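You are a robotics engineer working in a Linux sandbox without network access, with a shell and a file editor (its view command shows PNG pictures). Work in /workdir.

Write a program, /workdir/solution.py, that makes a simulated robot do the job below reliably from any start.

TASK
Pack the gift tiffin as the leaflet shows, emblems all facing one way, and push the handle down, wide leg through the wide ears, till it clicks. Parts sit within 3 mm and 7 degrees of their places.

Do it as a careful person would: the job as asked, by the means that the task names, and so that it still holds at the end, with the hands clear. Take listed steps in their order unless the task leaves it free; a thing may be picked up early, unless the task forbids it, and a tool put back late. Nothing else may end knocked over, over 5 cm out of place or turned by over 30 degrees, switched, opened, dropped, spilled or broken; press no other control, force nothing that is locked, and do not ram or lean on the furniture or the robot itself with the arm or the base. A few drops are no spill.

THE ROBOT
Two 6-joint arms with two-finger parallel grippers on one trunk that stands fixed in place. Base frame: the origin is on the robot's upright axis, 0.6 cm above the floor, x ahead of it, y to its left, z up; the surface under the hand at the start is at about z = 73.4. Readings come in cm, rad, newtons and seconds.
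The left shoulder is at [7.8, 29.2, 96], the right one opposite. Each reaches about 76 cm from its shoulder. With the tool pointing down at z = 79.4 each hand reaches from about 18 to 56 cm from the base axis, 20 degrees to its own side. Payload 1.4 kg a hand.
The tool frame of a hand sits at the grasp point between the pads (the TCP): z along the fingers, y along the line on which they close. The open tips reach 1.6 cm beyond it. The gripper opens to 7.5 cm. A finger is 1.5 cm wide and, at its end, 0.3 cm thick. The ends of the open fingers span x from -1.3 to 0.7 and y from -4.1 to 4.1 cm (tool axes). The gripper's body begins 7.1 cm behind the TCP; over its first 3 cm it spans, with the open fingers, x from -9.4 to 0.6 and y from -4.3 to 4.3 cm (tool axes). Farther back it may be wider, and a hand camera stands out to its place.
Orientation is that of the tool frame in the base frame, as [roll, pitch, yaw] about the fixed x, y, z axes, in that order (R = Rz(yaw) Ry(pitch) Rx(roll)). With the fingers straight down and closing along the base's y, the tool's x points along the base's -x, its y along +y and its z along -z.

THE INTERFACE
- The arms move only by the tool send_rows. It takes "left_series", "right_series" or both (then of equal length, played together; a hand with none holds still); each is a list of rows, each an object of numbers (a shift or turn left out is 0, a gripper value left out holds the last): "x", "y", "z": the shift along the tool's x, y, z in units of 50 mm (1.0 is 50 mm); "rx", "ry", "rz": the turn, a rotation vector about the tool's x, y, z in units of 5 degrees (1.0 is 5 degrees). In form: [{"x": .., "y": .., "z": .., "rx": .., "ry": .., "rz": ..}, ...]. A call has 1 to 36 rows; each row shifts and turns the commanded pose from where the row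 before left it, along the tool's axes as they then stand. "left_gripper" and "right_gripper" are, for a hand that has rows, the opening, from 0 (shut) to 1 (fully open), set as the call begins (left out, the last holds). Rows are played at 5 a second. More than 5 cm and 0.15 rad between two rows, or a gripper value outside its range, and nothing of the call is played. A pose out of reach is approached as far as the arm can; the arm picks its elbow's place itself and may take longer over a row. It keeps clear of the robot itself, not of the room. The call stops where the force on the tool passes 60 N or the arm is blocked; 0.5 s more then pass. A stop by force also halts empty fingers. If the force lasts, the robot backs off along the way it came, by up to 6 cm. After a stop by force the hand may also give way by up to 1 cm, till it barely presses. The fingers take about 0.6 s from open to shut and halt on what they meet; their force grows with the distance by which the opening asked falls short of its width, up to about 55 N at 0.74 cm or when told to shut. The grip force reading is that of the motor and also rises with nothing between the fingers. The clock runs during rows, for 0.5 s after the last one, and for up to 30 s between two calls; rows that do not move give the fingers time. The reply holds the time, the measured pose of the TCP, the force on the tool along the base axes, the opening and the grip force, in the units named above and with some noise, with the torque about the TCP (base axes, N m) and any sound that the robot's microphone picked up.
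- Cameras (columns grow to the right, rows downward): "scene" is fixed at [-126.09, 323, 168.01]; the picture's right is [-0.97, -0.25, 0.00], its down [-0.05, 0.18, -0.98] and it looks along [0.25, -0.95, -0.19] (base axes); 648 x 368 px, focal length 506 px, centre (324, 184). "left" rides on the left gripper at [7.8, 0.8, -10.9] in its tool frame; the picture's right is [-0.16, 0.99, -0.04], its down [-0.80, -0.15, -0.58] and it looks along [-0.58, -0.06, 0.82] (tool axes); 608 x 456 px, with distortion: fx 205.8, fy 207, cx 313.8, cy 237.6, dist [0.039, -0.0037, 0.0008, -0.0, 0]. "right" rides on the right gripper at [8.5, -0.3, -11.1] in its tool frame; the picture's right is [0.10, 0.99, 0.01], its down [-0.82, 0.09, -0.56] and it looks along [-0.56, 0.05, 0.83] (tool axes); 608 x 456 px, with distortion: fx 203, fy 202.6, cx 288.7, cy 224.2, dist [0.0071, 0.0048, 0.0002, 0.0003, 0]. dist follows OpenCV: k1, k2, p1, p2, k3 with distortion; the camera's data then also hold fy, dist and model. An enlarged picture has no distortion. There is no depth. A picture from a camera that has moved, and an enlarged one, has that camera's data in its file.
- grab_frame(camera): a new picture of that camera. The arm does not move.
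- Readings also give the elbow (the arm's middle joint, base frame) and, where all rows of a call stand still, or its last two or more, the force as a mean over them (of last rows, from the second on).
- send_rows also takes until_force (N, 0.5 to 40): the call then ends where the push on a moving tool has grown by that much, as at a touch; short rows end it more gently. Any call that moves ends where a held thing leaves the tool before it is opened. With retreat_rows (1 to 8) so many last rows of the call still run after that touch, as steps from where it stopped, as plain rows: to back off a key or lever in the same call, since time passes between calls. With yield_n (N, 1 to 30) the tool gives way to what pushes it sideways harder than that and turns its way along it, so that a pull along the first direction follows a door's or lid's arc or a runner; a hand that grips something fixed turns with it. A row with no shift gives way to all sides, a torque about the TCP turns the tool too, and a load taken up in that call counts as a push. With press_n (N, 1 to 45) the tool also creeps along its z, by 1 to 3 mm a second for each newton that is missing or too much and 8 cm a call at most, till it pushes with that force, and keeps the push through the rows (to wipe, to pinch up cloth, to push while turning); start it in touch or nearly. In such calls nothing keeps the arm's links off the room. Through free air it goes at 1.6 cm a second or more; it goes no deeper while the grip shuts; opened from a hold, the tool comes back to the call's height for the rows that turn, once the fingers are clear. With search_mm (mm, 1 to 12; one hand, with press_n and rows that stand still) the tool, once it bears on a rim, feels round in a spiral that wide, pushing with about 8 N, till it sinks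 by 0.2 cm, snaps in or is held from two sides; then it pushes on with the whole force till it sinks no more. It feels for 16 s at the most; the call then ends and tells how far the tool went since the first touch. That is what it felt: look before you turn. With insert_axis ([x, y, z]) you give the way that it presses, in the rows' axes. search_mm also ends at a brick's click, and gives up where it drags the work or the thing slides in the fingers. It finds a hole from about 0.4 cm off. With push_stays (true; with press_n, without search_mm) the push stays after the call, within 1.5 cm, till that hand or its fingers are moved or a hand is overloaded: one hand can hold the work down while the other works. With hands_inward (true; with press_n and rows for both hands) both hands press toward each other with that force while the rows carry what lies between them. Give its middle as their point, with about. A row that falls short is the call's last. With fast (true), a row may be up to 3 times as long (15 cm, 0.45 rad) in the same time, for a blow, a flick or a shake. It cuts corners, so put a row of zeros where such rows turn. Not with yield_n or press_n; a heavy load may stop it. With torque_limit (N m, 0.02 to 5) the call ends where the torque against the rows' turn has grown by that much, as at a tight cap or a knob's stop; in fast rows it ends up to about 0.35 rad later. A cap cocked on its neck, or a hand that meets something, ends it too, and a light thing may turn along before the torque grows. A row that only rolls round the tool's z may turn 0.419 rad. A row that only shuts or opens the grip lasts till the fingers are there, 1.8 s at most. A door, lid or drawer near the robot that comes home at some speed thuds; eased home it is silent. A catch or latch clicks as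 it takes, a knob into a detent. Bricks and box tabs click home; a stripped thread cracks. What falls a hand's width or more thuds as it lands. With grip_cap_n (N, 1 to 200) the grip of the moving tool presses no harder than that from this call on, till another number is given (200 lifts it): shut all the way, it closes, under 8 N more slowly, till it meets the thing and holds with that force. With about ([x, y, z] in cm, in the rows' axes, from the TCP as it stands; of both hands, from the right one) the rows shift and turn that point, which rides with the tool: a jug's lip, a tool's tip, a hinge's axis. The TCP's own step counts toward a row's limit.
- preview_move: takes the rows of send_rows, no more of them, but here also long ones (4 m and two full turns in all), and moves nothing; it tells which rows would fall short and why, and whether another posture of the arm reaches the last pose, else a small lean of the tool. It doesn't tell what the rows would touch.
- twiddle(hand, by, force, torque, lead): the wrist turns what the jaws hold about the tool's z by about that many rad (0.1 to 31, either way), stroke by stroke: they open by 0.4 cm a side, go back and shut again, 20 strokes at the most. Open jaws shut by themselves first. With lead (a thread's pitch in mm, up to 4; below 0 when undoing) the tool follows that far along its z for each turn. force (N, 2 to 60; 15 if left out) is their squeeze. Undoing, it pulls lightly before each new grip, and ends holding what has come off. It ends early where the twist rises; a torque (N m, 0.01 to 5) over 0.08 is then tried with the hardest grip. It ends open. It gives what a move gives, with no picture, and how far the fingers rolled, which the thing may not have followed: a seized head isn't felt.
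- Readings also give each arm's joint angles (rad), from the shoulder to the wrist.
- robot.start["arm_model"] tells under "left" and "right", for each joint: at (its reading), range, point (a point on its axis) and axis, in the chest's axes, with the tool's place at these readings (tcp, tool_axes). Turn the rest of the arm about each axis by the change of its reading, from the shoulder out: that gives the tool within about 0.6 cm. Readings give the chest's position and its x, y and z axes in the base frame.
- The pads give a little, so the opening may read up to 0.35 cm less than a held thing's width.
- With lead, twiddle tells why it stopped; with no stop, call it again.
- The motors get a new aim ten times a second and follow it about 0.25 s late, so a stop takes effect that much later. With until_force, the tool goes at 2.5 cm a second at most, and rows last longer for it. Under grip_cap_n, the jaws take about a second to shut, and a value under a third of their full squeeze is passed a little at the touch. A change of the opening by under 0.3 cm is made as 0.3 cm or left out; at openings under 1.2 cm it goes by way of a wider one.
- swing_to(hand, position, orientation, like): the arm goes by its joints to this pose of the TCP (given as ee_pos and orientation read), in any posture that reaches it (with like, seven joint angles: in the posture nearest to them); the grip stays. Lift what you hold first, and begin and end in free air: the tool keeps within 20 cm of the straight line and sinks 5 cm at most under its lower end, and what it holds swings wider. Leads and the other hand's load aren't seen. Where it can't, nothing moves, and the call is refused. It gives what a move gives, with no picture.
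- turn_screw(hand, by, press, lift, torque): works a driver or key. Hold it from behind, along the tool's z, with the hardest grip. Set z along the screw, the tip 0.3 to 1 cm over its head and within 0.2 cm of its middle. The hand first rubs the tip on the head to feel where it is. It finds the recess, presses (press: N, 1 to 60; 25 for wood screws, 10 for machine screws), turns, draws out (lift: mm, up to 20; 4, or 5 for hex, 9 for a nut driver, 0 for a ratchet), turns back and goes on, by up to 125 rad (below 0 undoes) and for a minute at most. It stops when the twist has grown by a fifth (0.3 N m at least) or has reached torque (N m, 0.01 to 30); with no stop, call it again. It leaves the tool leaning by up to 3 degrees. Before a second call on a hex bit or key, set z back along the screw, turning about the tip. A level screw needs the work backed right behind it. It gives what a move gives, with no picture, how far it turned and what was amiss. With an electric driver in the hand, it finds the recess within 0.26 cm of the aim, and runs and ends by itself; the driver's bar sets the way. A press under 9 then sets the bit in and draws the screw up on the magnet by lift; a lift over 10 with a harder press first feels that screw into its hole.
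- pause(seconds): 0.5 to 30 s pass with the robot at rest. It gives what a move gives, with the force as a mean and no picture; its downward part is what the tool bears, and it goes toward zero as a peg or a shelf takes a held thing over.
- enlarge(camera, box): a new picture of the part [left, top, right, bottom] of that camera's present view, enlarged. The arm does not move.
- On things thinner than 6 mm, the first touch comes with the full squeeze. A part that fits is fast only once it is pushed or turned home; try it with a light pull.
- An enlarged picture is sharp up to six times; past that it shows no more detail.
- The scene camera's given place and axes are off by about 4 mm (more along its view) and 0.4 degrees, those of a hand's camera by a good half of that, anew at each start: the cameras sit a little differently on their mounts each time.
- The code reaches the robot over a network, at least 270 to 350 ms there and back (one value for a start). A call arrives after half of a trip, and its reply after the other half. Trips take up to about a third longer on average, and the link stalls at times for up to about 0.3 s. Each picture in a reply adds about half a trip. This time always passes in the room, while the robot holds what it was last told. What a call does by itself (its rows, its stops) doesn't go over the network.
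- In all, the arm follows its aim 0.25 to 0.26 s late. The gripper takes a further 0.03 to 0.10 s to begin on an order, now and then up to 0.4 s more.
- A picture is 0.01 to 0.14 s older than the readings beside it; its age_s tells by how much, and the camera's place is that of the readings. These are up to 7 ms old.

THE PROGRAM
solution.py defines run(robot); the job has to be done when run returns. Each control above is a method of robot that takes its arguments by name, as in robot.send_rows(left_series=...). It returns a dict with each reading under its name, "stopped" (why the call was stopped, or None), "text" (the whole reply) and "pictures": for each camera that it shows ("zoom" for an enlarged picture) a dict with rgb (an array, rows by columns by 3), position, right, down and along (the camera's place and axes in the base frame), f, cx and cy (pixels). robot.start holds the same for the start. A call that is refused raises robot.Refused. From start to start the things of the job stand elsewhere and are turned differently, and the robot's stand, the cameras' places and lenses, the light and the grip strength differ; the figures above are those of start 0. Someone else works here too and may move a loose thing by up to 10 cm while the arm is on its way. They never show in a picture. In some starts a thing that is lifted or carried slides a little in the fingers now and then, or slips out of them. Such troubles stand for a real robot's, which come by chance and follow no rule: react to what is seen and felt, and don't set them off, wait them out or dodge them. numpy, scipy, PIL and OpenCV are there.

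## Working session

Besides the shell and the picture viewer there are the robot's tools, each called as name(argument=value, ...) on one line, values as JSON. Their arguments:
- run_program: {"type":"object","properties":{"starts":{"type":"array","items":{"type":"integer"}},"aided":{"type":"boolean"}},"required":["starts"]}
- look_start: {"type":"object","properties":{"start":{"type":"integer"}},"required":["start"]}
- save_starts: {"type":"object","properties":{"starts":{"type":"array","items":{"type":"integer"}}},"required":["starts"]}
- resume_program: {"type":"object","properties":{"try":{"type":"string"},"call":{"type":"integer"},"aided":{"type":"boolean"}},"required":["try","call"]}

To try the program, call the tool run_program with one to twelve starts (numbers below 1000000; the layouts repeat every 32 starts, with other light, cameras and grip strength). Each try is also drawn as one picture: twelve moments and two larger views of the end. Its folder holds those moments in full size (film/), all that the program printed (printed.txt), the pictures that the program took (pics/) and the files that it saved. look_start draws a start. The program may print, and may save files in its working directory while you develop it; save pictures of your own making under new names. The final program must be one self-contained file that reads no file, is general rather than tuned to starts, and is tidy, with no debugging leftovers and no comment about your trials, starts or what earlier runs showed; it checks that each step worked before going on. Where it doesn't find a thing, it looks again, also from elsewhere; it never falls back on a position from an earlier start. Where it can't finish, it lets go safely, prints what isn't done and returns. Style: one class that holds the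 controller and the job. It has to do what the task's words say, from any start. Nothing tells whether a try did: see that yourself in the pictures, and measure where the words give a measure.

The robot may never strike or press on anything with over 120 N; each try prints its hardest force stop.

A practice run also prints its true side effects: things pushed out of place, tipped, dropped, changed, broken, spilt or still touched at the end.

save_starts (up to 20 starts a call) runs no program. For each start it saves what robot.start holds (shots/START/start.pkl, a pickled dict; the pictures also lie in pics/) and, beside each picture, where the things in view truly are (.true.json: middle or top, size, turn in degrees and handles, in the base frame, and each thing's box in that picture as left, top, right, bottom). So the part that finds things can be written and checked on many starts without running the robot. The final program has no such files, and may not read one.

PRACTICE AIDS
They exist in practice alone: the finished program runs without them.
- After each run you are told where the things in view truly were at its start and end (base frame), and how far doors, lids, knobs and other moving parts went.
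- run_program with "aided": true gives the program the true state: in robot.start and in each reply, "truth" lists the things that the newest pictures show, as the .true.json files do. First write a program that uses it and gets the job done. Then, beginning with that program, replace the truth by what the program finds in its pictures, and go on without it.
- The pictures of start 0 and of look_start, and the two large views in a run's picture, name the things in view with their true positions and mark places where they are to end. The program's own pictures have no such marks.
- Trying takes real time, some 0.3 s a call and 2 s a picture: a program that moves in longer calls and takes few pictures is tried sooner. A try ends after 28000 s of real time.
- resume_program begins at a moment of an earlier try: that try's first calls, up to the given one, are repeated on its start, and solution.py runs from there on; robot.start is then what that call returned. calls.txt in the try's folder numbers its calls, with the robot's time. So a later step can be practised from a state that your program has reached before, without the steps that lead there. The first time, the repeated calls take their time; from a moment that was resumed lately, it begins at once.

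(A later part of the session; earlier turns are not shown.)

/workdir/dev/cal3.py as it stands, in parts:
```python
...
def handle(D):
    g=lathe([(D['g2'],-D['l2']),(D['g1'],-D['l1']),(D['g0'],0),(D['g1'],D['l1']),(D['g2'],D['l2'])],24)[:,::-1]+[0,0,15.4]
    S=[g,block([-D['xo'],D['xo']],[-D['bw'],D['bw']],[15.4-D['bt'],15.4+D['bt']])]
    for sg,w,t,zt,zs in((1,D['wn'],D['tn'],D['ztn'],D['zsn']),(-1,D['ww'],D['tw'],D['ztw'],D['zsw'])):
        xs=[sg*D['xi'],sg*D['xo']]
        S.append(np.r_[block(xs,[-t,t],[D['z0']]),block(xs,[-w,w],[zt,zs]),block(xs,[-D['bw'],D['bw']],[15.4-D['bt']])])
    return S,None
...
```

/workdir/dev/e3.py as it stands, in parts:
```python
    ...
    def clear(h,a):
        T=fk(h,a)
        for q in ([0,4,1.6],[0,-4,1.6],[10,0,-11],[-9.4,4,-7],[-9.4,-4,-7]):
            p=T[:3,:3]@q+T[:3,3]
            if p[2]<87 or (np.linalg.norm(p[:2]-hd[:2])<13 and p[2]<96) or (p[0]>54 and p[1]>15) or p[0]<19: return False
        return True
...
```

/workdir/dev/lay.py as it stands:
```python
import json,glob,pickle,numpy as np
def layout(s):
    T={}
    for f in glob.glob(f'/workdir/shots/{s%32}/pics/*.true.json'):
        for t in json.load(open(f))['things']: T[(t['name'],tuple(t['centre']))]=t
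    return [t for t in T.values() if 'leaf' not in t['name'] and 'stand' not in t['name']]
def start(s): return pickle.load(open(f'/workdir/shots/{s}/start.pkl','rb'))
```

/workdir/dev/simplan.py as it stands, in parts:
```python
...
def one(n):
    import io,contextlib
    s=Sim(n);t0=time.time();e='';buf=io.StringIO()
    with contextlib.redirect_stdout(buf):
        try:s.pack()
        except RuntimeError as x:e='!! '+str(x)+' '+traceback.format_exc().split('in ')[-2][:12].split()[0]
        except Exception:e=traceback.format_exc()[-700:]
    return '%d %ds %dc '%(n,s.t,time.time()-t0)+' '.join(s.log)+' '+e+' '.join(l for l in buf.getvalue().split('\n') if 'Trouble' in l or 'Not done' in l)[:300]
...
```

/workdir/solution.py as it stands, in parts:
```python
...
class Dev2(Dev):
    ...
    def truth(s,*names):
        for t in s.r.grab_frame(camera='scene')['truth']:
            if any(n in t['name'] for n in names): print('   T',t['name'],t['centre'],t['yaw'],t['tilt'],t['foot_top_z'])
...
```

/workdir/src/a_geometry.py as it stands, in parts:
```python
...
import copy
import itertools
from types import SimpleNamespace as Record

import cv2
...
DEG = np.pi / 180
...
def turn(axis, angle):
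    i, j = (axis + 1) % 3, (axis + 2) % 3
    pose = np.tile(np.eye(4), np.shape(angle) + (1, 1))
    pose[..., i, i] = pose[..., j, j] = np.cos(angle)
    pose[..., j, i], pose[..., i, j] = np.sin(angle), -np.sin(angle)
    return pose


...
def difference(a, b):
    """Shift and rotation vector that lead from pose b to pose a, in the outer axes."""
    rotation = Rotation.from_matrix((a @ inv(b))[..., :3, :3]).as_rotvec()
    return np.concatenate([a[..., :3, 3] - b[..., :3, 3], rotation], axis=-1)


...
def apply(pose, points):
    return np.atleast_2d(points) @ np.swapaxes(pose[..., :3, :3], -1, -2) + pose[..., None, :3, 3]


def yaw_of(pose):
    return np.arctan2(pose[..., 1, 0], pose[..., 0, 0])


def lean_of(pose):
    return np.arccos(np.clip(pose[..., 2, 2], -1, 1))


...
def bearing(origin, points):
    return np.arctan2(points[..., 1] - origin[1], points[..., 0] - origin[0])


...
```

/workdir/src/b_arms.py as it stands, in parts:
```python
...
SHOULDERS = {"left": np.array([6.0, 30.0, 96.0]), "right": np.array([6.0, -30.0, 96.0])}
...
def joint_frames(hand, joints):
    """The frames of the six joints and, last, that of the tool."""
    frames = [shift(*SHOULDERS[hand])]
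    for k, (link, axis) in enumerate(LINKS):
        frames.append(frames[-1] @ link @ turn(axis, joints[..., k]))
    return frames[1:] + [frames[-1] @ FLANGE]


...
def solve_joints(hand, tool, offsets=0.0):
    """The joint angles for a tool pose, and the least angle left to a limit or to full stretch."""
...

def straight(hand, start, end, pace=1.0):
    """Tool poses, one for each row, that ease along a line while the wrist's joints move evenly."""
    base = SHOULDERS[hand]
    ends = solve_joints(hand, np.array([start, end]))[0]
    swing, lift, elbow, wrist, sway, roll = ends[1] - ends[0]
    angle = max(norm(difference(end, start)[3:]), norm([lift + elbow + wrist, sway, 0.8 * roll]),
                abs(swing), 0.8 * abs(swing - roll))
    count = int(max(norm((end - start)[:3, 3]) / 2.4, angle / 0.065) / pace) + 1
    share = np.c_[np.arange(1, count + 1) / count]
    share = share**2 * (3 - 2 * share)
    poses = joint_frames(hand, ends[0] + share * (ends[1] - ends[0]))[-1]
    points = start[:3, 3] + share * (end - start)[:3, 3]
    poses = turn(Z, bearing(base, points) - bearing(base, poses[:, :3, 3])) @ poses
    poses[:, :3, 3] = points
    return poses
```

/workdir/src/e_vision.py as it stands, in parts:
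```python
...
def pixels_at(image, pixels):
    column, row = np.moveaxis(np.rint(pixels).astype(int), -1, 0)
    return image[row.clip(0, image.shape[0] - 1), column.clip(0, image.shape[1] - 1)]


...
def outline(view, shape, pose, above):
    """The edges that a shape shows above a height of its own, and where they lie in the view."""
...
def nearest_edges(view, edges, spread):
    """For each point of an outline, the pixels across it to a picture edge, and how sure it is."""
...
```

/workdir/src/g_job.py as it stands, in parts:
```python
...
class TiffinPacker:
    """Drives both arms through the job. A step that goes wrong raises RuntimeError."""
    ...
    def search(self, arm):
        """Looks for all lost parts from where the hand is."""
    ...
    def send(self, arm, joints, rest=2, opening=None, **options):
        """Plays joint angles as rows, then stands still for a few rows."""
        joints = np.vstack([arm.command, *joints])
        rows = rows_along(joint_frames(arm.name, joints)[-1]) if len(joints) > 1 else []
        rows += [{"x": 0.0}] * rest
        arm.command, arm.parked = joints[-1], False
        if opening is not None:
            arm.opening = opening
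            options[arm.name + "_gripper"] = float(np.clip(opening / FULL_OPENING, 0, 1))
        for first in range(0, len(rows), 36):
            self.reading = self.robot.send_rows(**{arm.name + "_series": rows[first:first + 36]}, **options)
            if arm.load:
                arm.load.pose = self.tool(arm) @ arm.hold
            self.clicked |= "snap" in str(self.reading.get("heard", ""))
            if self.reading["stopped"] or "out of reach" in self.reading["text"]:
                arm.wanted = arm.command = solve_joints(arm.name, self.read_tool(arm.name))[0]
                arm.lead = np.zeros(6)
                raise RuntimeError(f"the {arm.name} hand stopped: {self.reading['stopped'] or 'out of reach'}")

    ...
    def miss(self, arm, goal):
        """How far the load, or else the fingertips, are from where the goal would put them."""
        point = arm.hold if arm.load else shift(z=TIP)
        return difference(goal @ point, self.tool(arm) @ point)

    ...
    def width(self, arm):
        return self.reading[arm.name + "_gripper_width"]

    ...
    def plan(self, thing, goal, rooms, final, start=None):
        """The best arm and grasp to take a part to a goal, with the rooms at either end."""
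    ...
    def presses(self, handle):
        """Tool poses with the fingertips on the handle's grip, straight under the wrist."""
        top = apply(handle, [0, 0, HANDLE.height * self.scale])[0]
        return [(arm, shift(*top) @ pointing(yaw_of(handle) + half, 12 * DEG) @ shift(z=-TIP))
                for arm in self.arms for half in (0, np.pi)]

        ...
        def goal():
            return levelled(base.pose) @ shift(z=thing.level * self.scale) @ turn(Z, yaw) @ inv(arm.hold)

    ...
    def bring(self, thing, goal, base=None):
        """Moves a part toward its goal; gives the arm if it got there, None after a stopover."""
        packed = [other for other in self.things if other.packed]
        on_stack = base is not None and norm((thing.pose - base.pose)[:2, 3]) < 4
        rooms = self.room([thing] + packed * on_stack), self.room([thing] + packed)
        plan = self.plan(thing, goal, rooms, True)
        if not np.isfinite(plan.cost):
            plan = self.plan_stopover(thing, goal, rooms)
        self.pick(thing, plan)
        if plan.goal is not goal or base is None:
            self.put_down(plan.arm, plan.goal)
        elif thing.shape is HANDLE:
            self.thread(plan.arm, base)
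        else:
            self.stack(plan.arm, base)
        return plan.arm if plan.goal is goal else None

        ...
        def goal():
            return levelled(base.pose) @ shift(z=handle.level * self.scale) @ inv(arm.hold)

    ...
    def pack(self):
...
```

```bash
cd /workdir; sed -i 's/on_stack = base is not None and norm((thing.pose - base.pose)\[:2, 3\]) < 4/on_stack = bool(base and norm((thing.pose - base.pose)[:2, 3]) < 4)/' src/g_job.py; cd dev; export OMP_NUM_THREADS=1 OPENBLAS_NUM_THREADS=1; time python3 simplan.py "range(32)" 2>&1 | cut -c1-260
```

```text
0 442s 5c (42,9,-43) dee:l1/20 fir:l2/20 sec:r2/20 yel:l4/20 che:l2/28 red:l1/20 jam:l2/20 lid:l2/20 han:r3/60 ng)
    ~~~~~~~~~~^^^^^^^
  File "/workdir/src/g_job.py", line 685, in press
    arm, tool = min(self.presses(handle), key=lambda press: self.effort(press[0], press[1][None], room, 1.0, (-1, 2.5))[0])
                    ~~~~~~~~~~~~^^^^^^^^
  File "/workdir/src/g_job.py", line 498, in presses
    top = apply(handle, [0, 0, HANDLE.height * self.scale])[0]
          ~~~~~^^^^^^^^^^^^^^^^^^^^^^^^^^^^^^^^^^^^^^^^^^^^
  File "/workdir/src/a_geometry.py", line 82, in apply
    return np.atleast_2d(points) @ np.swapaxes(pose[..., :3, :3], -1, -2) + pose[..., None, :3, 3]
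                                               ~~~~^^^^^^^^^^^^^
TypeError: 'types.SimpleNamespace' object is not subscriptable

1 221s 5c (35,22,-25) fir:l2/20 sec:l2/20 yel:l2/20 che:l3/28 red:l4/10 jam:l7/38 !! the left hand finds no clear way travel
2 480s 5c (35,4,-132) dee:l2/10 fir:r2/20 sec:l2/20 yel:l2/20 che:r3/28 red:l2/20 jam:l3/28 lid:l2/20 han:l2/50 ng)
    ~~~~~~~~~~^^^^^^^
  File "/workdir/src/g_job.py", line 685, in press
    arm, tool = min(self.presses(handle), key=lambda press: self.effort(press[0], press[1][None], room, 1.0, (-1, 2.5))[0])
                    ~~~~~~~~~~~~^^^^^^^^
  File "/workdir/src/g_job.py", line 498, in presses
    top = apply(handle, [0, 0, HANDLE.height * self.scale])[0]
          ~~~~~^^^^^^^^^^^^^^^^^^^^^^^^^^^^^^^^^^^^^^^^^^^^
  File "/workdir/src/a_geometry.py", line 82, in apply
    return np.atleast_2d(points) @ np.swapaxes(pose[..., :3, :3], -1, -2) + pose[..., None, :3, 3]
                                               ~~~~^^^^^^^^^^^^^
TypeError: 'types.SimpleNamespace' object is not subscriptable

3 428s 4c (38,17,-34) dee:l2/20 fir:l2/20 sec:l2/20 yel:l1/20 che:l2/20 red:l5/10 jam:l2/20 lid:l2/20 han:r2/50 ng)
    ~~~~~~~~~~^^^^^^^
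  File "/workdir/src/g_job.py", line 685, in press
    arm, tool = min(self.presses(handle), key=lambda press: self.effort(press[0], press[1][None], room, 1.0, (-1, 2.5))[0])
                    ~~~~~~~~~~~~^^^^^^^^
  File "/workdir/src/g_job.py", line 498, in presses
    top = apply(handle, [0, 0, HANDLE.height * self.scale])[0]
          ~~~~~^^^^^^^^^^^^^^^^^^^^^^^^^^^^^^^^^^^^^^^^^^^^
  File "/workdir/src/a_geometry.py", line 82, in apply
    return np.atleast_2d(points) @ np.swapaxes(pose[..., :3, :3], -1, -2) + pose[..., None, :3, 3]
                                               ~~~~^^^^^^^^^^^^^
TypeError: 'types.SimpleNamespace' object is not subscriptable

4 428s 4c (37,39,-24) dee:l2/20 fir:l2/20 sec:l2/20 yel:l2/20 che:l2/20 red:l3/20 jam:l2/28 lid:l2/20 han:l3/60 ng)
    ~~~~~~~~~~^^^^^^^
  File "/workdir/src/g_job.py", line 685, in press
    arm, tool = min(self.presses(handle), key=lambda press: self.effort(press[0], press[1][None], room, 1.0, (-1, 2.5))[0])
                    ~~~~~~~~~~~~^^^^^^^^
  File "/workdir/src/g_job.py", line 498, in presses
    top = apply(handle, [0, 0, HANDLE.height * self.scale])[0]
          ~~~~~^^^^^^^^^^^^^^^^^^^^^^^^^^^^^^^^^^^^^^^^^^^^
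  File "/workdir/src/a_geometry.py", line 82, in apply
    return np.atleast_2d(points) @ np.swapaxes(pose[..., :3, :3], -1, -2) + pose[..., None, :3, 3]
                                               ~~~~^^^^^^^^^^^^^
TypeError: 'types.SimpleNamespace' object is not subscriptable

5 463s 3c (34,16,-117) dee:l2/10 fir:r2/20 sec:r2/28 yel:l2/20 che:r2/28 red:l3/20 jam:l2/20 lid:l2/20 han:l3/50 ng)
    ~~~~~~~~~~^^^^^^^
  File "/workdir/src/g_job.py", line 685, in press
    arm, tool = min(self.presses(handle), key=lambda press: self.effort(press[0], press[1][None], room, 1.0, (-1, 2.5))[0])
                    ~~~~~~~~~~~~^^^^^^^^
  File "/workdir/src/g_job.py", line 498, in presses
    top = apply(handle, [0, 0, HANDLE.height * self.scale])[0]
          ~~~~~^^^^^^^^^^^^^^^^^^^^^^^^^^^^^^^^^^^^^^^^^^^^
  File "/workdir/src/a_geometry.py", line 82, in apply
    return np.atleast_2d(points) @ np.swapaxes(pose[..., :3, :3], -1, -2) + pose[..., None, :3, 3]
                                               ~~~~^^^^^^^^^^^^^
TypeError: 'types.SimpleNamespace' object is not subscriptable

6 493s 6c (44,13,-41) dee:l2/20 fir:l2/20 sec:r2/28 yel:l2/20 che:l2/20 red:l2/20 jam:r5/30 jam:l2/20 lid:l2/20 han:r2/50 ng)
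    ~~~~~~~~~~^^^^^^^
  File "/workdir/src/g_job.py", line 685, in press
    arm, tool = min(self.presses(handle), key=lambda press: self.effort(press[0], press[1][None], room, 1.0, (-1, 2.5))[0])
                    ~~~~~~~~~~~~^^^^^^^^
  File "/workdir/src/g_job.py", line 498, in presses
    top = apply(handle, [0, 0, HANDLE.height * self.scale])[0]
          ~~~~~^^^^^^^^^^^^^^^^^^^^^^^^^^^^^^^^^^^^^^^^^^^^
  File "/workdir/src/a_geometry.py", line 82, in apply
    return np.atleast_2d(points) @ np.swapaxes(pose[..., :3, :3], -1, -2) + pose[..., None, :3, 3]
                                               ~~~~^^^^^^^^^^^^^
TypeError: 'types.SimpleNamespace' object is not subscriptable

7 470s 5c (28,12,-28) dee:l2/10 fir:l2/20 sec:l9/51 sec:l2/20 yel:l1/20 che:r2/20 red:l2/20 jam:l2/20 lid:l4/0 han:r2/50 ng)
    ~~~~~~~~~~^^^^^^^
  File "/workdir/src/g_job.py", line 685, in press
    arm, tool = min(self.presses(handle), key=lambda press: self.effort(press[0], press[1][None], room, 1.0, (-1, 2.5))[0])
                    ~~~~~~~~~~~~^^^^^^^^
  File "/workdir/src/g_job.py", line 498, in presses
    top = apply(handle, [0, 0, HANDLE.height * self.scale])[0]
          ~~~~~^^^^^^^^^^^^^^^^^^^^^^^^^^^^^^^^^^^^^^^^^^^^
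  File "/workdir/src/a_geometry.py", line 82, in apply
    return np.atleast_2d(points) @ np.swapaxes(pose[..., :3, :3], -1, -2) + pose[..., None, :3, 3]
                                               ~~~~^^^^^^^^^^^^^
TypeError: 'types.SimpleNamespace' object is not subscriptable

8 475s 5c (42,6,133) fir:r6/38 fir:l2/20 sec:r2/20 yel:l1/20 che:l2/20 red:l2/20 jam:l2/20 lid:l2/20 han:l9/70 han:r2/50 ng)
    ~~~~~~~~~~^^^^^^^
  File "/workdir/src/g_job.py", line 685, in press
    arm, tool = min(self.presses(handle), key=lambda press: self.effort(press[0], press[1][None], room, 1.0, (-1, 2.5))[0])
                    ~~~~~~~~~~~~^^^^^^^^
  File "/workdir/src/g_job.py", line 498, in presses
    top = apply(handle, [0, 0, HANDLE.height * self.scale])[0]
          ~~~~~^^^^^^^^^^^^^^^^^^^^^^^^^^^^^^^^^^^^^^^^^^^^
  File "/workdir/src/a_geometry.py", line 82, in apply
    return np.atleast_2d(points) @ np.swapaxes(pose[..., :3, :3], -1, -2) + pose[..., None, :3, 3]
                                               ~~~~^^^^^^^^^^^^^
TypeError: 'types.SimpleNamespace' object is not subscriptable

9 426s 4c (53,3,-55) dee:l4/32 fir:l3/20 sec:r3/28 yel:l2/32 che:l2/28 red:l2/32 jam:l2/28 lid:l3/38 han:r4/60 ng)
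    ~~~~~~~~~~^^^^^^^
  File "/workdir/src/g_job.py", line 685, in press
    arm, tool = min(self.presses(handle), key=lambda press: self.effort(press[0], press[1][None], room, 1.0, (-1, 2.5))[0])
                    ~~~~~~~~~~~~^^^^^^^^
  File "/workdir/src/g_job.py", line 498, in presses
    top = apply(handle, [0, 0, HANDLE.height * self.scale])[0]
          ~~~~~^^^^^^^^^^^^^^^^^^^^^^^^^^^^^^^^^^^^^^^^^^^^
  File "/workdir/src/a_geometry.py", line 82, in apply
    return np.atleast_2d(points) @ np.swapaxes(pose[..., :3, :3], -1, -2) + pose[..., None, :3, 3]
                                               ~~~~^^^^^^^^^^^^^
TypeError: 'types.SimpleNamespace' object is not subscriptable

10 535s 7c (38,22,-32) dee:l3/10 fir:r4/20 fir:l2/20 sec:l2/20 yel:l2/20 che:l2/20 red:l2/20 jam:r4/20 jam:l2/20 lid:l2/20 han:r4/60 ng)
    ~~~~~~~~~~^^^^^^^
  File "/workdir/src/g_job.py", line 685, in press
    arm, tool = min(self.presses(handle), key=lambda press: self.effort(press[0], press[1][None], room, 1.0, (-1, 2.5))[0])
                    ~~~~~~~~~~~~^^^^^^^^
  File "/workdir/src/g_job.py", line 498, in presses
    top = apply(handle, [0, 0, HANDLE.height * self.scale])[0]
          ~~~~~^^^^^^^^^^^^^^^^^^^^^^^^^^^^^^^^^^^^^^^^^^^^
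  File "/workdir/src/a_geometry.py", line 82, in apply
    return np.atleast_2d(points) @ np.swapaxes(pose[..., :3, :3], -1, -2) + pose[..., None, :3, 3]
                                               ~~~~^^^^^^^^^^^^^
TypeError: 'types.SimpleNamespace' object is not subscriptable

11 514s 7c (35,-10,-144) dee:l6/10 fir:r2/20 sec:r2/20 yel:l3/20 che:r2/20 red:l3/32 jam:r6/38 jam:r2/20 lid:l2/20 han:l4/60 ng)
    ~~~~~~~~~~^^^^^^^
  File "/workdir/src/g_job.py", line 685, in press
    arm, tool = min(self.presses(handle), key=lambda press: self.effort(press[0], press[1][None], room, 1.0, (-1, 2.5))[0])
                    ~~~~~~~~~~~~^^^^^^^^
  File "/workdir/src/g_job.py", line 498, in presses
    top = apply(handle, [0, 0, HANDLE.height * self.scale])[0]
          ~~~~~^^^^^^^^^^^^^^^^^^^^^^^^^^^^^^^^^^^^^^^^^^^^
  File "/workdir/src/a_geometry.py", line 82, in apply
    return np.atleast_2d(points) @ np.swapaxes(pose[..., :3, :3], -1, -2) + pose[..., None, :3, 3]
                                               ~~~~^^^^^^^^^^^^^
TypeError: 'types.SimpleNamespace' object is not subscriptable

12 450s 4c (43,21,-36) dee:l4/20 fir:l2/20 sec:l2/28 yel:l2/20 che:l2/20 red:l3/20 jam:l2/20 lid:l2/20 han:r3/60 ng)
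    ~~~~~~~~~~^^^^^^^
  File "/workdir/src/g_job.py", line 685, in press
    arm, tool = min(self.presses(handle), key=lambda press: self.effort(press[0], press[1][None], room, 1.0, (-1, 2.5))[0])
                    ~~~~~~~~~~~~^^^^^^^^
  File "/workdir/src/g_job.py", line 498, in presses
    top = apply(handle, [0, 0, HANDLE.height * self.scale])[0]
          ~~~~~^^^^^^^^^^^^^^^^^^^^^^^^^^^^^^^^^^^^^^^^^^^^
  File "/workdir/src/a_geometry.py", line 82, in apply
    return np.atleast_2d(points) @ np.swapaxes(pose[..., :3, :3], -1, -2) + pose[..., None, :3, 3]
                                               ~~~~^^^^^^^^^^^^^
TypeError: 'types.SimpleNamespace' object is not subscriptable

13 415s 5c (40,32,-29) dee:l1/20 fir:l2/20 sec:l2/20 yel:l2/20 che:l2/20 red:l2/20 jam:l2/20 lid:l2/20 han:l3/50 ng)
    ~~~~~~~~~~^^^^^^^
  File "/workdir/src/g_job.py", line 685, in press
    arm, tool = min(self.presses(handle), key=lambda press: self.effort(press[0], press[1][None], room, 1.0, (-1, 2.5))[0])
                    ~~~~~~~~~~~~^^^^^^^^
  File "/workdir/src/g_job.py", line 498, in presses
    top = apply(handle, [0, 0, HANDLE.height * self.scale])[0]
          ~~~~~^^^^^^^^^^^^^^^^^^^^^^^^^^^^^^^^^^^^^^^^^^^^
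  File "/workdir/src/a_geometry.py", line 82, in apply
    return np.atleast_2d(points) @ np.swapaxes(pose[..., :3, :3], -1, -2) + pose[..., None, :3, 3]
                                               ~~~~^^^^^^^^^^^^^
TypeError: 'types.SimpleNamespace' object is not subscriptable

14 497s 5c (29,6,-136) dee:l2/20 fir:l6/0 fir:l2/20 sec:r2/20 yel:l3/20 che:l2/20 red:l3/10 jam:r2/20 lid:l2/20 han:l2/50 ng)
    ~~~~~~~~~~^^^^^^^
  File "/workdir/src/g_job.py", line 685, in press
    arm, tool = min(self.presses(handle), key=lambda press: self.effort(press[0], press[1][None], room, 1.0, (-1, 2.5))[0])
                    ~~~~~~~~~~~~^^^^^^^^
  File "/workdir/src/g_job.py", line 498, in presses
    top = apply(handle, [0, 0, HANDLE.height * self.scale])[0]
          ~~~~~^^^^^^^^^^^^^^^^^^^^^^^^^^^^^^^^^^^^^^^^^^^^
  File "/workdir/src/a_geometry.py", line 82, in apply
    return np.atleast_2d(points) @ np.swapaxes(pose[..., :3, :3], -1, -2) + pose[..., None, :3, 3]
                                               ~~~~^^^^^^^^^^^^^
TypeError: 'types.SimpleNamespace' object is not subscriptable

15 462s 7c (45,37,-30) dee:l3/10 fir:l2/20 sec:l2/20 yel:l2/20 che:l6/30 che:l2/20 red:l3/20 jam:l2/20 lid:l2/20 han:l2/50 ng)
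    ~~~~~~~~~~^^^^^^^
  File "/workdir/src/g_job.py", line 685, in press
    arm, tool = min(self.presses(handle), key=lambda press: self.effort(press[0], press[1][None], room, 1.0, (-1, 2.5))[0])
                    ~~~~~~~~~~~~^^^^^^^^
  File "/workdir/src/g_job.py", line 498, in presses
    top = apply(handle, [0, 0, HANDLE.height * self.scale])[0]
          ~~~~~^^^^^^^^^^^^^^^^^^^^^^^^^^^^^^^^^^^^^^^^^^^^
  File "/workdir/src/a_geometry.py", line 82, in apply
    return np.atleast_2d(points) @ np.swapaxes(pose[..., :3, :3], -1, -2) + pose[..., None, :3, 3]
                                               ~~~~^^^^^^^^^^^^^
TypeError: 'types.SimpleNamespace' object is not subscriptable

16 401s 5c (44,27,-34) dee:l1/20 fir:l2/20 sec:l6/38 sec:l2/20 yel:l2/20 che:l2/28 red:l2/10 jam:l2/20 lid:l2/20 han:l3/50 !! the left hand finds no clear way travel
17 454s 7c (30,8,-32) dee:l2/10 fir:r2/20 sec:r2/20 yel:l2/20 che:l2/20 red:l3/10 jam:l2/20 lid:l2/20 han:r2/50 ng)
    ~~~~~~~~~~^^^^^^^
  File "/workdir/src/g_job.py", line 685, in press
    arm, tool = min(self.presses(handle), key=lambda press: self.effort(press[0], press[1][None], room, 1.0, (-1, 2.5))[0])
                    ~~~~~~~~~~~~^^^^^^^^
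  File "/workdir/src/g_job.py", line 498, in presses
    top = apply(handle, [0, 0, HANDLE.height * self.scale])[0]
          ~~~~~^^^^^^^^^^^^^^^^^^^^^^^^^^^^^^^^^^^^^^^^^^^^
  File "/workdir/src/a_geometry.py", line 82, in apply
    return np.atleast_2d(points) @ np.swapaxes(pose[..., :3, :3], -1, -2) + pose[..., None, :3, 3]
                                               ~~~~^^^^^^^^^^^^^
TypeError: 'types.SimpleNamespace' object is not subscriptable

18 481s 6c (41,28,-31) dee:l4/44 fir:l2/20 sec:l2/28 yel:l2/20 che:l2/20 red:l2/20 jam:r4/20 jam:l2/20 lid:l2/20 han:l3/60 ng)
    ~~~~~~~~~~^^^^^^^
  File "/workdir/src/g_job.py", line 685, in press
    arm, tool = min(self.presses(handle), key=lambda press: self.effort(press[0], press[1][None], room, 1.0, (-1, 2.5))[0])
                    ~~~~~~~~~~~~^^^^^^^^
  File "/workdir/src/g_job.py", line 498, in presses
    top = apply(handle, [0, 0, HANDLE.height * self.scale])[0]
          ~~~~~^^^^^^^^^^^^^^^^^^^^^^^^^^^^^^^^^^^^^^^^^^^^
  File "/workdir/src/a_geometry.py", line 82, in apply
    return np.atleast_2d(points) @ np.swapaxes(pose[..., :3, :3], -1, -2) + pose[..., None, :3, 3]
                                               ~~~~^^^^^^^^^^^^^
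TypeError: 'types.SimpleNamespace' object is not subscriptable

19 114s 2c (37,2,-44) dee:r2/20 fir:r2/20 sec:l2/20 workdir/src/g_job.py", line 317, in send
    self.reading = self.robot.send_rows(**{arm.name + "_series": rows[first:first + 36]}, **options)
                   ~~~~~~~~~~~~~~~~~~~~^^^^^^^^^^^^^^^^^^^^^^^^^^^^^^^^^^^^^^^^^^^^^^^^^^^^^^^^^^^^^
  File "/workdir/dev/simplan.py", line 30, in rows
    for r in R: assert norm([r.get(c,0) for c in 'xyz'])<.99 and norm([r.get('r'+c,0) for c in 'xyz'])*5*DEG<.149,r
                       ^^^^^^^^^^^^^^^^^^^^^^^^^^^^^^^^^^^^^^^^^^^^^^^^^^^^^^^^^^^^^^^^^^^^^^^^^^^^^^^^^^^^^^^^^^
AssertionError: {'x': 0.024046429321580833, 'y': -0.5606799378938903, 'z': 0.06960929872710153, 'rx': 0.3788567421085545, 'ry': -0.09569816800419793, 'rz': 1.7135480919239972}

20 402s 5c (35,-10,-76) fir:l2/20 sec:r2/20 yel:l2/20 che:r2/20 red:l2/20 jam:l2/28 lid:l2/30 han:r2/50 ng)
    ~~~~~~~~~~^^^^^^^
  File "/workdir/src/g_job.py", line 685, in press
    arm, tool = min(self.presses(handle), key=lambda press: self.effort(press[0], press[1][None], room, 1.0, (-1, 2.5))[0])
                    ~~~~~~~~~~~~^^^^^^^^
  File "/workdir/src/g_job.py", line 498, in presses
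    top = apply(handle, [0, 0, HANDLE.height * self.scale])[0]
          ~~~~~^^^^^^^^^^^^^^^^^^^^^^^^^^^^^^^^^^^^^^^^^^^^
  File "/workdir/src/a_geometry.py", line 82, in apply
    return np.atleast_2d(points) @ np.swapaxes(pose[..., :3, :3], -1, -2) + pose[..., None, :3, 3]
                                               ~~~~^^^^^^^^^^^^^
TypeError: 'types.SimpleNamespace' object is not subscriptable

21 457s 5c (37,7,-40) dee:r3/20 fir:l2/20 sec:l2/20 yel:l2/20 che:l2/28 red:l2/20 jam:r2/20 lid:l2/20 han:r3/50 ng)
    ~~~~~~~~~~^^^^^^^
  File "/workdir/src/g_job.py", line 685, in press
    arm, tool = min(self.presses(handle), key=lambda press: self.effort(press[0], press[1][None], room, 1.0, (-1, 2.5))[0])
                    ~~~~~~~~~~~~^^^^^^^^
  File "/workdir/src/g_job.py", line 498, in presses
    top = apply(handle, [0, 0, HANDLE.height * self.scale])[0]
          ~~~~~^^^^^^^^^^^^^^^^^^^^^^^^^^^^^^^^^^^^^^^^^^^^
  File "/workdir/src/a_geometry.py", line 82, in apply
    return np.atleast_2d(points) @ np.swapaxes(pose[..., :3, :3], -1, -2) + pose[..., None, :3, 3]
                                               ~~~~^^^^^^^^^^^^^
TypeError: 'types.SimpleNamespace' object is not subscriptable

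22 413s 5c (34,14,-120) dee:l2/20 fir:l2/20 sec:l2/20 yel:l2/20 che:l2/20 red:l2/20 jam:l2/20 lid:l2/20 han:l2/50 ng)
    ~~~~~~~~~~^^^^^^^
  File "/workdir/src/g_job.py", line 685, in press
    arm, tool = min(self.presses(handle), key=lambda press: self.effort(press[0], press[1][None], room, 1.0, (-1, 2.5))[0])
                    ~~~~~~~~~~~~^^^^^^^^
  File "/workdir/src/g_job.py", line 498, in presses
    top = apply(handle, [0, 0, HANDLE.height * self.scale])[0]
          ~~~~~^^^^^^^^^^^^^^^^^^^^^^^^^^^^^^^^^^^^^^^^^^^^
  File "/workdir/src/a_geometry.py", line 82, in apply
    return np.atleast_2d(points) @ np.swapaxes(pose[..., :3, :3], -1, -2) + pose[..., None, :3, 3]
                                               ~~~~^^^^^^^^^^^^^
TypeError: 'types.SimpleNamespace' object is not subscriptable

23 468s 8c (37,13,-36) dee:l1/20 fir:l6/38 fir:l2/20 sec:r2/20 yel:l2/20 che:l2/20 red:l1/20 jam:r2/28 lid:l2/20 han:r2/50 ng)
    ~~~~~~~~~~^^^^^^^
  File "/workdir/src/g_job.py", line 685, in press
    arm, tool = min(self.presses(handle), key=lambda press: self.effort(press[0], press[1][None], room, 1.0, (-1, 2.5))[0])
                    ~~~~~~~~~~~~^^^^^^^^
  File "/workdir/src/g_job.py", line 498, in presses
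    top = apply(handle, [0, 0, HANDLE.height * self.scale])[0]
          ~~~~~^^^^^^^^^^^^^^^^^^^^^^^^^^^^^^^^^^^^^^^^^^^^
  File "/workdir/src/a_geometry.py", line 82, in apply
    return np.atleast_2d(points) @ np.swapaxes(pose[..., :3, :3], -1, -2) + pose[..., None, :3, 3]
                                               ~~~~^^^^^^^^^^^^^
TypeError: 'types.SimpleNamespace' object is not subscriptable

24 458s 5c (30,25,-24) dee:l5/32 dee:l2/10 fir:l2/20 sec:l2/20 yel:l2/20 che:l2/28 red:l2/10 jam:l2/20 lid:l2/10 han:r3/50 ng)
    ~~~~~~~~~~^^^^^^^
  File "/workdir/src/g_job.py", line 685, in press
    arm, tool = min(self.presses(handle), key=lambda press: self.effort(press[0], press[1][None], room, 1.0, (-1, 2.5))[0])
                    ~~~~~~~~~~~~^^^^^^^^
  File "/workdir/src/g_job.py", line 498, in presses
    top = apply(handle, [0, 0, HANDLE.height * self.scale])[0]
          ~~~~~^^^^^^^^^^^^^^^^^^^^^^^^^^^^^^^^^^^^^^^^^^^^
  File "/workdir/src/a_geometry.py", line 82, in apply
    return np.atleast_2d(points) @ np.swapaxes(pose[..., :3, :3], -1, -2) + pose[..., None, :3, 3]
                                               ~~~~^^^^^^^^^^^^^
TypeError: 'types.SimpleNamespace' object is not subscriptable

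25 366s 6c (52,20,169) fir:l2/20 sec:l2/20 yel:l2/20 che:l2/28 red:l2/20 jam:l2/20 lid:l2/20 han:l10/60 han:r6/70 orkdir/src/g_job.py", line 317, in send
    self.reading = self.robot.send_rows(**{arm.name + "_series": rows[first:first + 36]}, **options)
                   ~~~~~~~~~~~~~~~~~~~~^^^^^^^^^^^^^^^^^^^^^^^^^^^^^^^^^^^^^^^^^^^^^^^^^^^^^^^^^^^^^
  File "/workdir/dev/simplan.py", line 30, in rows
    for r in R: assert norm([r.get(c,0) for c in 'xyz'])<.99 and norm([r.get('r'+c,0) for c in 'xyz'])*5*DEG<.149,r
                       ^^^^^^^^^^^^^^^^^^^^^^^^^^^^^^^^^^^^^^^^^^^^^^^^^^^^^^^^^^^^^^^^^^^^^^^^^^^^^^^^^^^^^^^^^^
AssertionError: {'x': -0.22574899103015583, 'y': 0.2987272584539184, 'z': 0.16306212610427337, 'rx': -0.43694517331096516, 'ry': -0.5388818374995427, 'rz': -1.5816031732465559}

26 443s 4c (42,24,-34) dee:l4/20 fir:l1/20 sec:l2/20 yel:l1/20 che:l2/20 red:l5/10 jam:l2/20 lid:l2/20 han:r3/60 ng)
    ~~~~~~~~~~^^^^^^^
  File "/workdir/src/g_job.py", line 685, in press
    arm, tool = min(self.presses(handle), key=lambda press: self.effort(press[0], press[1][None], room, 1.0, (-1, 2.5))[0])
                    ~~~~~~~~~~~~^^^^^^^^
  File "/workdir/src/g_job.py", line 498, in presses
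    top = apply(handle, [0, 0, HANDLE.height * self.scale])[0]
          ~~~~~^^^^^^^^^^^^^^^^^^^^^^^^^^^^^^^^^^^^^^^^^^^^
  File "/workdir/src/a_geometry.py", line 82, in apply
    return np.atleast_2d(points) @ np.swapaxes(pose[..., :3, :3], -1, -2) + pose[..., None, :3, 3]
                                               ~~~~^^^^^^^^^^^^^
TypeError: 'types.SimpleNamespace' object is not subscriptable

27 494s 6c (43,11,175) fir:r4/20 fir:l2/20 sec:r2/28 yel:l8/44 yel:l3/20 che:r6/38 che:l2/20 red:l5/10 jam:r3/28 lid:l2/30 !! no hand can bring the handle to its place bring
28 421s 5c (30,9,-32) dee:l2/20 fir:l2/20 sec:l2/20 yel:l2/20 che:l2/20 red:l1/20 jam:r2/20 lid:l2/20 han:r3/50 ng)
    ~~~~~~~~~~^^^^^^^
  File "/workdir/src/g_job.py", line 685, in press
    arm, tool = min(self.presses(handle), key=lambda press: self.effort(press[0], press[1][None], room, 1.0, (-1, 2.5))[0])
                    ~~~~~~~~~~~~^^^^^^^^
  File "/workdir/src/g_job.py", line 498, in presses
    top = apply(handle, [0, 0, HANDLE.height * self.scale])[0]
          ~~~~~^^^^^^^^^^^^^^^^^^^^^^^^^^^^^^^^^^^^^^^^^^^^
  File "/workdir/src/a_geometry.py", line 82, in apply
    return np.atleast_2d(points) @ np.swapaxes(pose[..., :3, :3], -1, -2) + pose[..., None, :3, 3]
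                                               ~~~~^^^^^^^^^^^^^
TypeError: 'types.SimpleNamespace' object is not subscriptable

29 426s 4c (30,39,-19) dee:l3/10 fir:l2/20 sec:l2/20 yel:l3/10 che:l2/20 red:l2/20 jam:l2/20 lid:l2/20 han:l3/60 ng)
    ~~~~~~~~~~^^^^^^^
  File "/workdir/src/g_job.py", line 685, in press
    arm, tool = min(self.presses(handle), key=lambda press: self.effort(press[0], press[1][None], room, 1.0, (-1, 2.5))[0])
                    ~~~~~~~~~~~~^^^^^^^^
  File "/workdir/src/g_job.py", line 498, in presses
    top = apply(handle, [0, 0, HANDLE.height * self.scale])[0]
          ~~~~~^^^^^^^^^^^^^^^^^^^^^^^^^^^^^^^^^^^^^^^^^^^^
  File "/workdir/src/a_geometry.py", line 82, in apply
    return np.atleast_2d(points) @ np.swapaxes(pose[..., :3, :3], -1, -2) + pose[..., None, :3, 3]
                                               ~~~~^^^^^^^^^^^^^
TypeError: 'types.SimpleNamespace' object is not subscriptable

30 444s 4c (36,13,-35) dee:l1/20 fir:l2/20 sec:r2/20 yel:l4/10 che:l2/20 red:l5/20 jam:l2/28 lid:l2/20 han:r2/50 ng)
    ~~~~~~~~~~^^^^^^^
  File "/workdir/src/g_job.py", line 685, in press
    arm, tool = min(self.presses(handle), key=lambda press: self.effort(press[0], press[1][None], room, 1.0, (-1, 2.5))[0])
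                    ~~~~~~~~~~~~^^^^^^^^
  File "/workdir/src/g_job.py", line 498, in presses
    top = apply(handle, [0, 0, HANDLE.height * self.scale])[0]
          ~~~~~^^^^^^^^^^^^^^^^^^^^^^^^^^^^^^^^^^^^^^^^^^^^
  File "/workdir/src/a_geometry.py", line 82, in apply
    return np.atleast_2d(points) @ np.swapaxes(pose[..., :3, :3], -1, -2) + pose[..., None, :3, 3]
                                               ~~~~^^^^^^^^^^^^^
TypeError: 'types.SimpleNamespace' object is not subscriptable

31 387s 4c (42,20,-137) fir:l2/20 sec:l2/20 yel:l3/10 che:l2/20 red:l2/20 jam:l3/28 lid:l2/20 han:l2/50 ng)
    ~~~~~~~~~~^^^^^^^
  File "/workdir/src/g_job.py", line 685, in press
    arm, tool = min(self.presses(handle), key=lambda press: self.effort(press[0], press[1][None], room, 1.0, (-1, 2.5))[0])
                    ~~~~~~~~~~~~^^^^^^^^
  File "/workdir/src/g_job.py", line 498, in presses
    top = apply(handle, [0, 0, HANDLE.height * self.scale])[0]
          ~~~~~^^^^^^^^^^^^^^^^^^^^^^^^^^^^^^^^^^^^^^^^^^^^
  File "/workdir/src/a_geometry.py", line 82, in apply
    return np.atleast_2d(points) @ np.swapaxes(pose[..., :3, :3], -1, -2) + pose[..., None, :3, 3]
                                               ~~~~^^^^^^^^^^^^^
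TypeError: 'types.SimpleNamespace' object is not subscriptable

real	1m30.341s
user	2m26.955s
sys	0m0.874s
```

View /workdir/start0/pics/000_left.png

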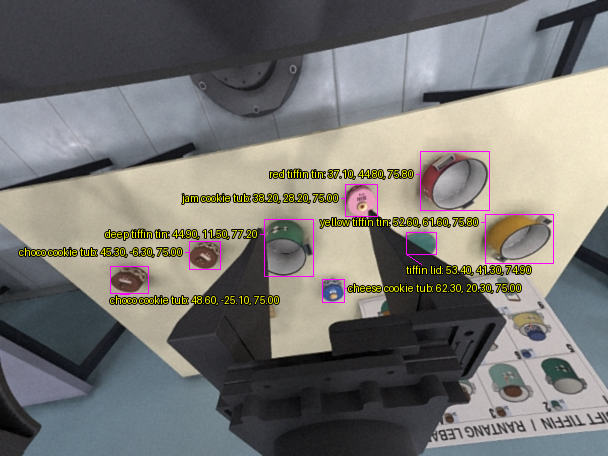

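```bash
cd /workdir; python3 - <<'E'
import re
p='src/g_job.py';s=open(p).read()
s=s.replace("min(self.presses(handle), key","min(self.presses(handle.pose), key")
s=s.replace('self.clicked |= "snap" in str(self.reading.get("heard", ""))','self.clicked |= bool(re.search("heard:.*(snap|click)", self.reading["text"]))')
open(p,'w').write(s)
p='src/a_geometry.py';s=open(p).read()
s=s.replace("import itertools\n","import itertools\nimport re\n");open(p,'w').write(s)
p='src/b_arms.py';s=open(p).read()
a=s.index("def straight");
s=s[:a]+'''def straight(hand, start, end, pace=1.0):
    """Tool poses, one for each row, that ease along a line while the wrist's joints move evenly."""
    def at(shares):
        poses = joint_frames(hand, first + np.outer(shares, last - first))[-1]
        points = start[:3, 3] + np.outer(shares, (end - start)[:3, 3])
        poses = turn(Z, bearing(base, points) - bearing(base, poses[:, :3, 3])) @ poses
        poses[:, :3, 3] = points
        return poses

    base = SHOULDERS[hand]
    first, last = solve_joints(hand, np.array([start, end]))[0]
    probes = at(np.linspace(0, 1, 5))
    angle = 4 * norm(difference(probes[1:], probes[:-1])[:, 3:], axis=1).max()
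    count = int(max(norm((end - start)[:3, 3]) / 2.4, angle / 0.075) / pace) + 1
    shares = np.arange(1, count + 1) / count
    return at(shares**2 * (3 - 2 * shares))


'''
open(p,'w').write(s)
p='dev/simplan.py';s=open(p).read()
s=s.replace("traceback.format_exc()[-700:]","'EXC '+repr(sys.exc_info()[1])[:80]+str([f.lineno for f in traceback.extract_tb(sys.exc_info()[2])])");open(p,'w').write(s)
E
cat > dev/harness.py <<'E'


# ================================================================ DEV HARNESS
import pickle as _pk, time as _time, traceback as _tb, os as _os, sys as _sys
np.set_printoptions(precision=2, suppress=True, linewidth=200)
_KEY = {"deep tin": "deep", "first choco tub": "choco", "second choco tub": "choco", "yellow tin": "yellow", "cheese tub": "cheese",
        "red tin": "red", "jam tub": "jam", "lid": "lid", "handle": "handle"}
_H = Record(n=0, truth=[], clock=0.0, pic=0, job=None, fits=[], depth=0)


def _f(v, d=2):
    return "[" + " ".join(("%." + str(d) + "f") % x for x in np.ravel(v)) + "]"


def _say(*a):
    print("%4d %4.0f" % (_H.n, _H.clock), " " * _H.depth, *a, flush=True)


class _Proxy:
    def __init__(s, robot):
        s.r, s.start, s.Refused = robot, robot.start, robot.Refused
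        s.f = open("log.pkl", "wb") if not getattr(robot, "offline", 0) else None
        s.keep("start", {}, robot.start)

    def keep(s, name, k, r):
        if s.f:
            _pk.dump((name, k, r), s.f)
            s.f.flush()
        _H.clock = r.get("clock", _H.clock)
        if r.get("pictures"):
            _H.truth = r.get("truth") or []
            if isinstance(_H.truth, dict):
                _H.truth = _H.truth.get("things", [])

    def __getattr__(s, name):
        def call(**k):
            _H.n += 1
            try:
                r = getattr(s.r, name)(**k)
            except s.Refused as e:
                s.keep(name, k, {"refused": str(e)})
                raise
            s.keep(name, k, r)
            for l in r.get("text", "").split("\n"):
                if "heard" in l or "out of reach" in l or "stopped" in l:
                    _say("!!", l[:200])
            return r
        return call


def _true(thing, pose):
    c = [t for t in _H.truth if _KEY[thing.name] in t["name"] and "stand" not in t["name"]]
    if not c:
        return ""
    h = thing.shape.height
    mid = apply(pose, [0, 0, h / 2 * _H.job.scale])[0]
    t = min(c, key=lambda t: norm(t["centre"] - mid))
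    e = "" if thing.shape.turns is None else " dyaw %.1f" % ((yaw_of(pose) / DEG - t["yaw"] + 180) % 360 - 180)
    return "ERR" + _f(mid - t["centre"]) + e + (" tilt %s" % t["tilt"] if t.get("tilt") else "")


def _wrap(name, after=None, before=None, deep=0):
    if not hasattr(TiffinPacker, name):
        return
    old = getattr(TiffinPacker, name)

    def new(self, *a, **k):
        _H.job = self
        if before:
            before(self, *a, **k)
        _H.depth += deep
        try:
            r = old(self, *a, **k)
        except RuntimeError as e:
            if not hasattr(e, "said"):
                e.said = 1
                _say("RAISE in", name, e)
            raise
        finally:
            _H.depth -= deep
        if after:
            after(self, r, *a, **k)
        return r
    setattr(TiffinPacker, name, new)


_fit_shape = fit_shape


def fit_shape(view, shape, guesses, reach, lean, above, rough=False, **k):
    fit = _fit_shape(view, shape, guesses, reach, lean, above, rough, **k)
    _H.fit = fit
    if not rough:
        im = (255 * (view.rgb[:, :, ::-1] / max(np.percentile(view.rgb, 99), 100)).clip(0, 1) ** .7 * (.75 + .25 * view.clear[..., None])).astype(np.uint8)
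        im = np.ascontiguousarray(im)
        e = outline(view, shape, fit.pose, above)
        z = view.focal / e.seen[:, 2].clip(3)
        o, s = nearest_edges(view, e, max(1.5, .04 * z.mean()))
        for u, g, c in zip(e.pixels, (s > 0) & (abs(o) < np.maximum(.06 * z, 1.4)), pixels_at(view.clear, e.pixels)):
            cv2.circle(im, tuple(int(x) for x in np.rint(u * 16).clip(-1e6, 1e6)), 20, (255, 128, 0) if not c else (0, 255, 0) if g else (0, 0, 255), -1, cv2.LINE_AA, 4)
        _H.pic += 1
        cv2.imwrite("fit_%04d_%03d.jpg" % (_H.n, _H.pic), im[::-1, ::-1])
    return fit


def _ps(P):
    return _f(P[:3, 3]) + " y%.1f l%.1f" % (yaw_of(P) / DEG, lean_of(P) / DEG)


def _fs():
    f = _H.fit
    return "sup %.2f sh %.2f" % (f.support, f.shown) + (" lead %.0f" % f.lead if hasattr(f, "lead") else "")


def _save(self, *a, **k):
    d = {k: v for k, v in vars(self).items() if k != "robot"}
    shapes = {id(v): n for n, v in globals().items() if isinstance(v, Record) and n.isupper() and n[0] != "_"}
    with open("state_%04d.pkl" % _H.n, "wb") as f:
        p = _pk.Pickler(f)
        p.persistent_id = lambda o: shapes.get(id(o))
        p.dump(d)


_wrap("measure", lambda s, r, view, thing, *a, **k: _say("see" if r else "NOT", view.arm.name[0], thing.name, _fs(), *([
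    "#%d" % thing.spot, _ps(thing.pose), "mf %.0f/%d s%.3f t%.2f" % (s.misfit, len(s.sightings), s.scale, s.table), _true(thing, thing.pose)] if r else [])))
_wrap("measure_load", lambda s, r, view, *a, **k: _say("load", view.arm.load.name, _fs(), _ps(view.arm.load.pose), "moved",
      _f(difference(view.arm.hold, _H.hold) / [1, 1, 1, DEG, DEG, DEG]), "w%.2f" % s.width(view.arm), _true(view.arm.load, view.arm.load.pose)),
      lambda s, view, *a, **k: setattr(_H, "hold", view.arm.hold))
_wrap("settle", lambda s, r, arm, goal, *a, **k: _say("settled in", _H.n - _H.n0, _f(s.miss(arm, goal) / [1, 1, 1, DEG, DEG, DEG]), "F", _f(s.reading[arm.name + "_ft_force"], 0)),
      lambda s, *a, **k: setattr(_H, "n0", _H.n))
_wrap("step", lambda s, r, arm, goal, *a, **k: _say("   .", _f(s.miss(arm, goal) / [1, 1, 1, DEG, DEG, DEG]), "z%.1f" % goal[2, 3], "F", _f(s.reading[arm.name + "_ft_force"], 0), "w%.2f" % s.width(arm)))
_wrap("travel", lambda s, r, arm, goal, *a, **k: _say("went", arm.name[0], _f(goal[:3, 3], 1), "q", _f(arm.wanted), "miss", _f(s.miss(arm, goal) / [1, 1, 1, DEG, DEG, DEG], 1)))
_wrap("pick", None, lambda s, thing, plan: _say("PICK", thing.name, plan.arm.name, "cost %.1f tilt %.0f" % (plan.cost, 180 - lean_of(thing.pose @ plan.grasp) / DEG), "to", _ps(plan.goal)), 1)
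_wrap("choose_site", lambda s, r: _say("SITE", _ps(r), "model", _f(s.model[:2], 3), *[_f(s.model[a.columns] * ([1e3] * 6 + [1e4] * 6 + [10] * 6 + [1e3] * 3), 0) for a in s.arms]))
_wrap("advance", None, _save)
for _n in "search survey put_down stack thread press is_seated let_go recover centre".split():
    _wrap(_n, None, lambda s, *a, _n=_n, **k: _say(_n.upper()), 1)
for _n in "bring look route send follow".split():
    _wrap(_n)
_run = run
RESUME = None


def run(robot):
    proxy = _Proxy(robot)
    t = _time.process_time()
    try:
        if RESUME:
            job = TiffinPacker.__new__(TiffinPacker)
            u = _pk.Unpickler(__import__("io").BytesIO(__import__("zlib").decompress(__import__("base64").b64decode(RESUME[1]))))
            u.persistent_load = lambda n: globals()[n]
            vars(job).update(u.load(), robot=proxy)
            _H.n = RESUME[0]
            job.pack()
        else:
            _run(proxy)
    except Exception:
        print(_tb.format_exc()[-1500:])
    _say("END cpu %.0f" % (_time.process_time() - t))
E
cat > build.sh <<'E'
#!/bin/sh
# build.sh [dev [state.pkl]]
cd /workdir
cat src/*.py > solution.py
[ "$1" = dev ] && cat dev/harness.py >> solution.py
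[ -n "$2" ] && python3 - "$2" <<'P' >> solution.py
import sys,zlib,base64
print("RESUME = %d, %r"%(int(sys.argv[1][-8:-4]),base64.b64encode(zlib.compress(open(sys.argv[1],'rb').read()))))
P
python3 -c "import ast;ast.parse(open('solution.py').read())"; wc solution.py
E
chmod +x build.sh; ./build.sh dev; head -c 1500 runs/014_start1/calls.txt; python3 - <<'E'
import pickle,glob
d=pickle.load(open(glob.glob('/workdir/runs/012*/data.pkl')[0],'rb'));print(d.keys());p=d['pics'][0];print({k:str(v)[:300] for k,v in p.items() if k!='rgb'})
E
```

```text
 1483  9021 75764 solution.py
1 5.8 s send_rows
2 10.0 s send_rows
3 13.9 s send_rows
4 16.0 s send_rows
5 17.6 s send_rows
6 20.6 s send_rows
7 22.2 s send_rows
8 23.9 s send_rows
9 24.3 s enlarge
10 26.8 s send_rows
11 27.1 s grab_frame
12 29.4 s send_rows
13 31.4 s send_rows
14 33.5 s send_rows
15 34.0 s grab_frame
16 37.0 s send_rows
17 43.1 s send_rows
18 47.4 s send_rows
19 49.1 s send_rows
20 49.5 s enlarge
21 50.0 s enlarge
22 50.5 s enlarge
23 51.0 s enlarge
24 51.6 s enlarge
25 52.1 s grab_frame
26 55.8 s send_rows
27 57.5 s send_rows
28 57.8 s enlarge
29 58.4 s enlarge
30 58.9 s enlarge
31 59.5 s enlarge
32 60.0 s enlarge
33 60.6 s grab_frame
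34 64.0 s send_rows
35 65.7 s send_rows
36 66.1 s enlarge
37 66.7 s enlarge
38 67.2 s enlarge
39 67.7 s enlarge
40 68.3 s enlarge
41 68.8 s grab_frame
42 76.3 s send_rows
43 80.8 s send_rows
44 82.5 s send_rows
45 84.2 s send_rows
46 84.5 s grab_frame
47 85.0 s grab_frame
48 85.6 s grab_frame
49 87.6 s send_rows
50 89.3 s send_rows
51 91.4 s send_rows
52 93.1 s send_rows
53 94.7 s send_rows
54 95.1 s grab_frame
55 97.0 s send_rows
56 98.7 s send_rows
57 100.3 s send_rows
58 100.7 s grab_frame
59 102.5 s send_rows
60 104.2 s send_rows
61 105.9 s send_rows
62 106.2 s grab_frame
63 106.8 s enlarge
64 108.7 s send_rows
65 109.2 s grab_frame
66 111.0 s send_rows
67 111.4 s grab_frame
68 111.9 s enlarge
69 113.8 s send_rows
70 114.1 s grab_frame
71 116.0 s send_rows
72 116.3 s grab_frame
73 118.2 s send_rows
74 118.6 s grab_frame
75 120.5 s send_rows
76 120.9 s dict_keys(['log', 'pics'])
{'position': '[ 42.94 -16.48  98.35]', 'right': '[-0.669  -0.0916 -0.7376]', 'down': '[-0.6011  0.6503  0.4645]', 'along': '[ 0.4371  0.7541 -0.4901]', 'f': '257.8', 'cx': '299.9', 'cy': '221.7', 'age_s': '0.032', 'h': 'right', 'tag': 'ownh', 'truth': "[{'name': 'deep tiffin tin', 'centre': [34.6, 22.3, 78.5], 'size': [11.5, 9.2, 7.4], 'yaw': -25.0, 'tilt': 0, 'foot_top_z': [74.8, 82.2]}, {'name': 'choco cookie tub', 'centre': [34.0, -2.8, 76.4], 'size': [5.4, 5.4, 3.0], 'yaw': 168.0, 'tilt': 0, 'foot_top_z': [74.8, 77.9]}, {'name': 'choco cookie ", 'q': "{'left': array([ 0.61943276, -0.55725964,  0.54771767,  0.98187331, -0.02706483,\n        0.04199847]), 'right': array([ 0.68497326,  0.39814337,  0.37494289, -0.02433371, -0.39063464,\n       -1.15603298])}", 'T': "{'left': array([[-6.95952425e-01, -5.39202664e-01,  4.74247519e-01,\n         2.43800000e+01],\n       [-4.44703020e-01,  8.42175016e-01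,  3.04926987e-01,\n         4.27800000e+01],\n       [-5.63816856e-01,  1.31537180e-03, -8.25898797e-01,\n         1.02310000e+02],\n       [ 0.00000000e+00,  0.00000000", 'cmd': "{'left': array([ 0.6165154 , -0.55214384,  0.54306322,  0.97340256, -0.02283989,\n        0.04751599]), 'right': array([ 0.68704781,  0.39224967,  0.37744644, -0.03756205, -0.40320975,\n       -1.1466423 ])}", 'w': "{'left': 7.5, 'right': 4.5}"}
```

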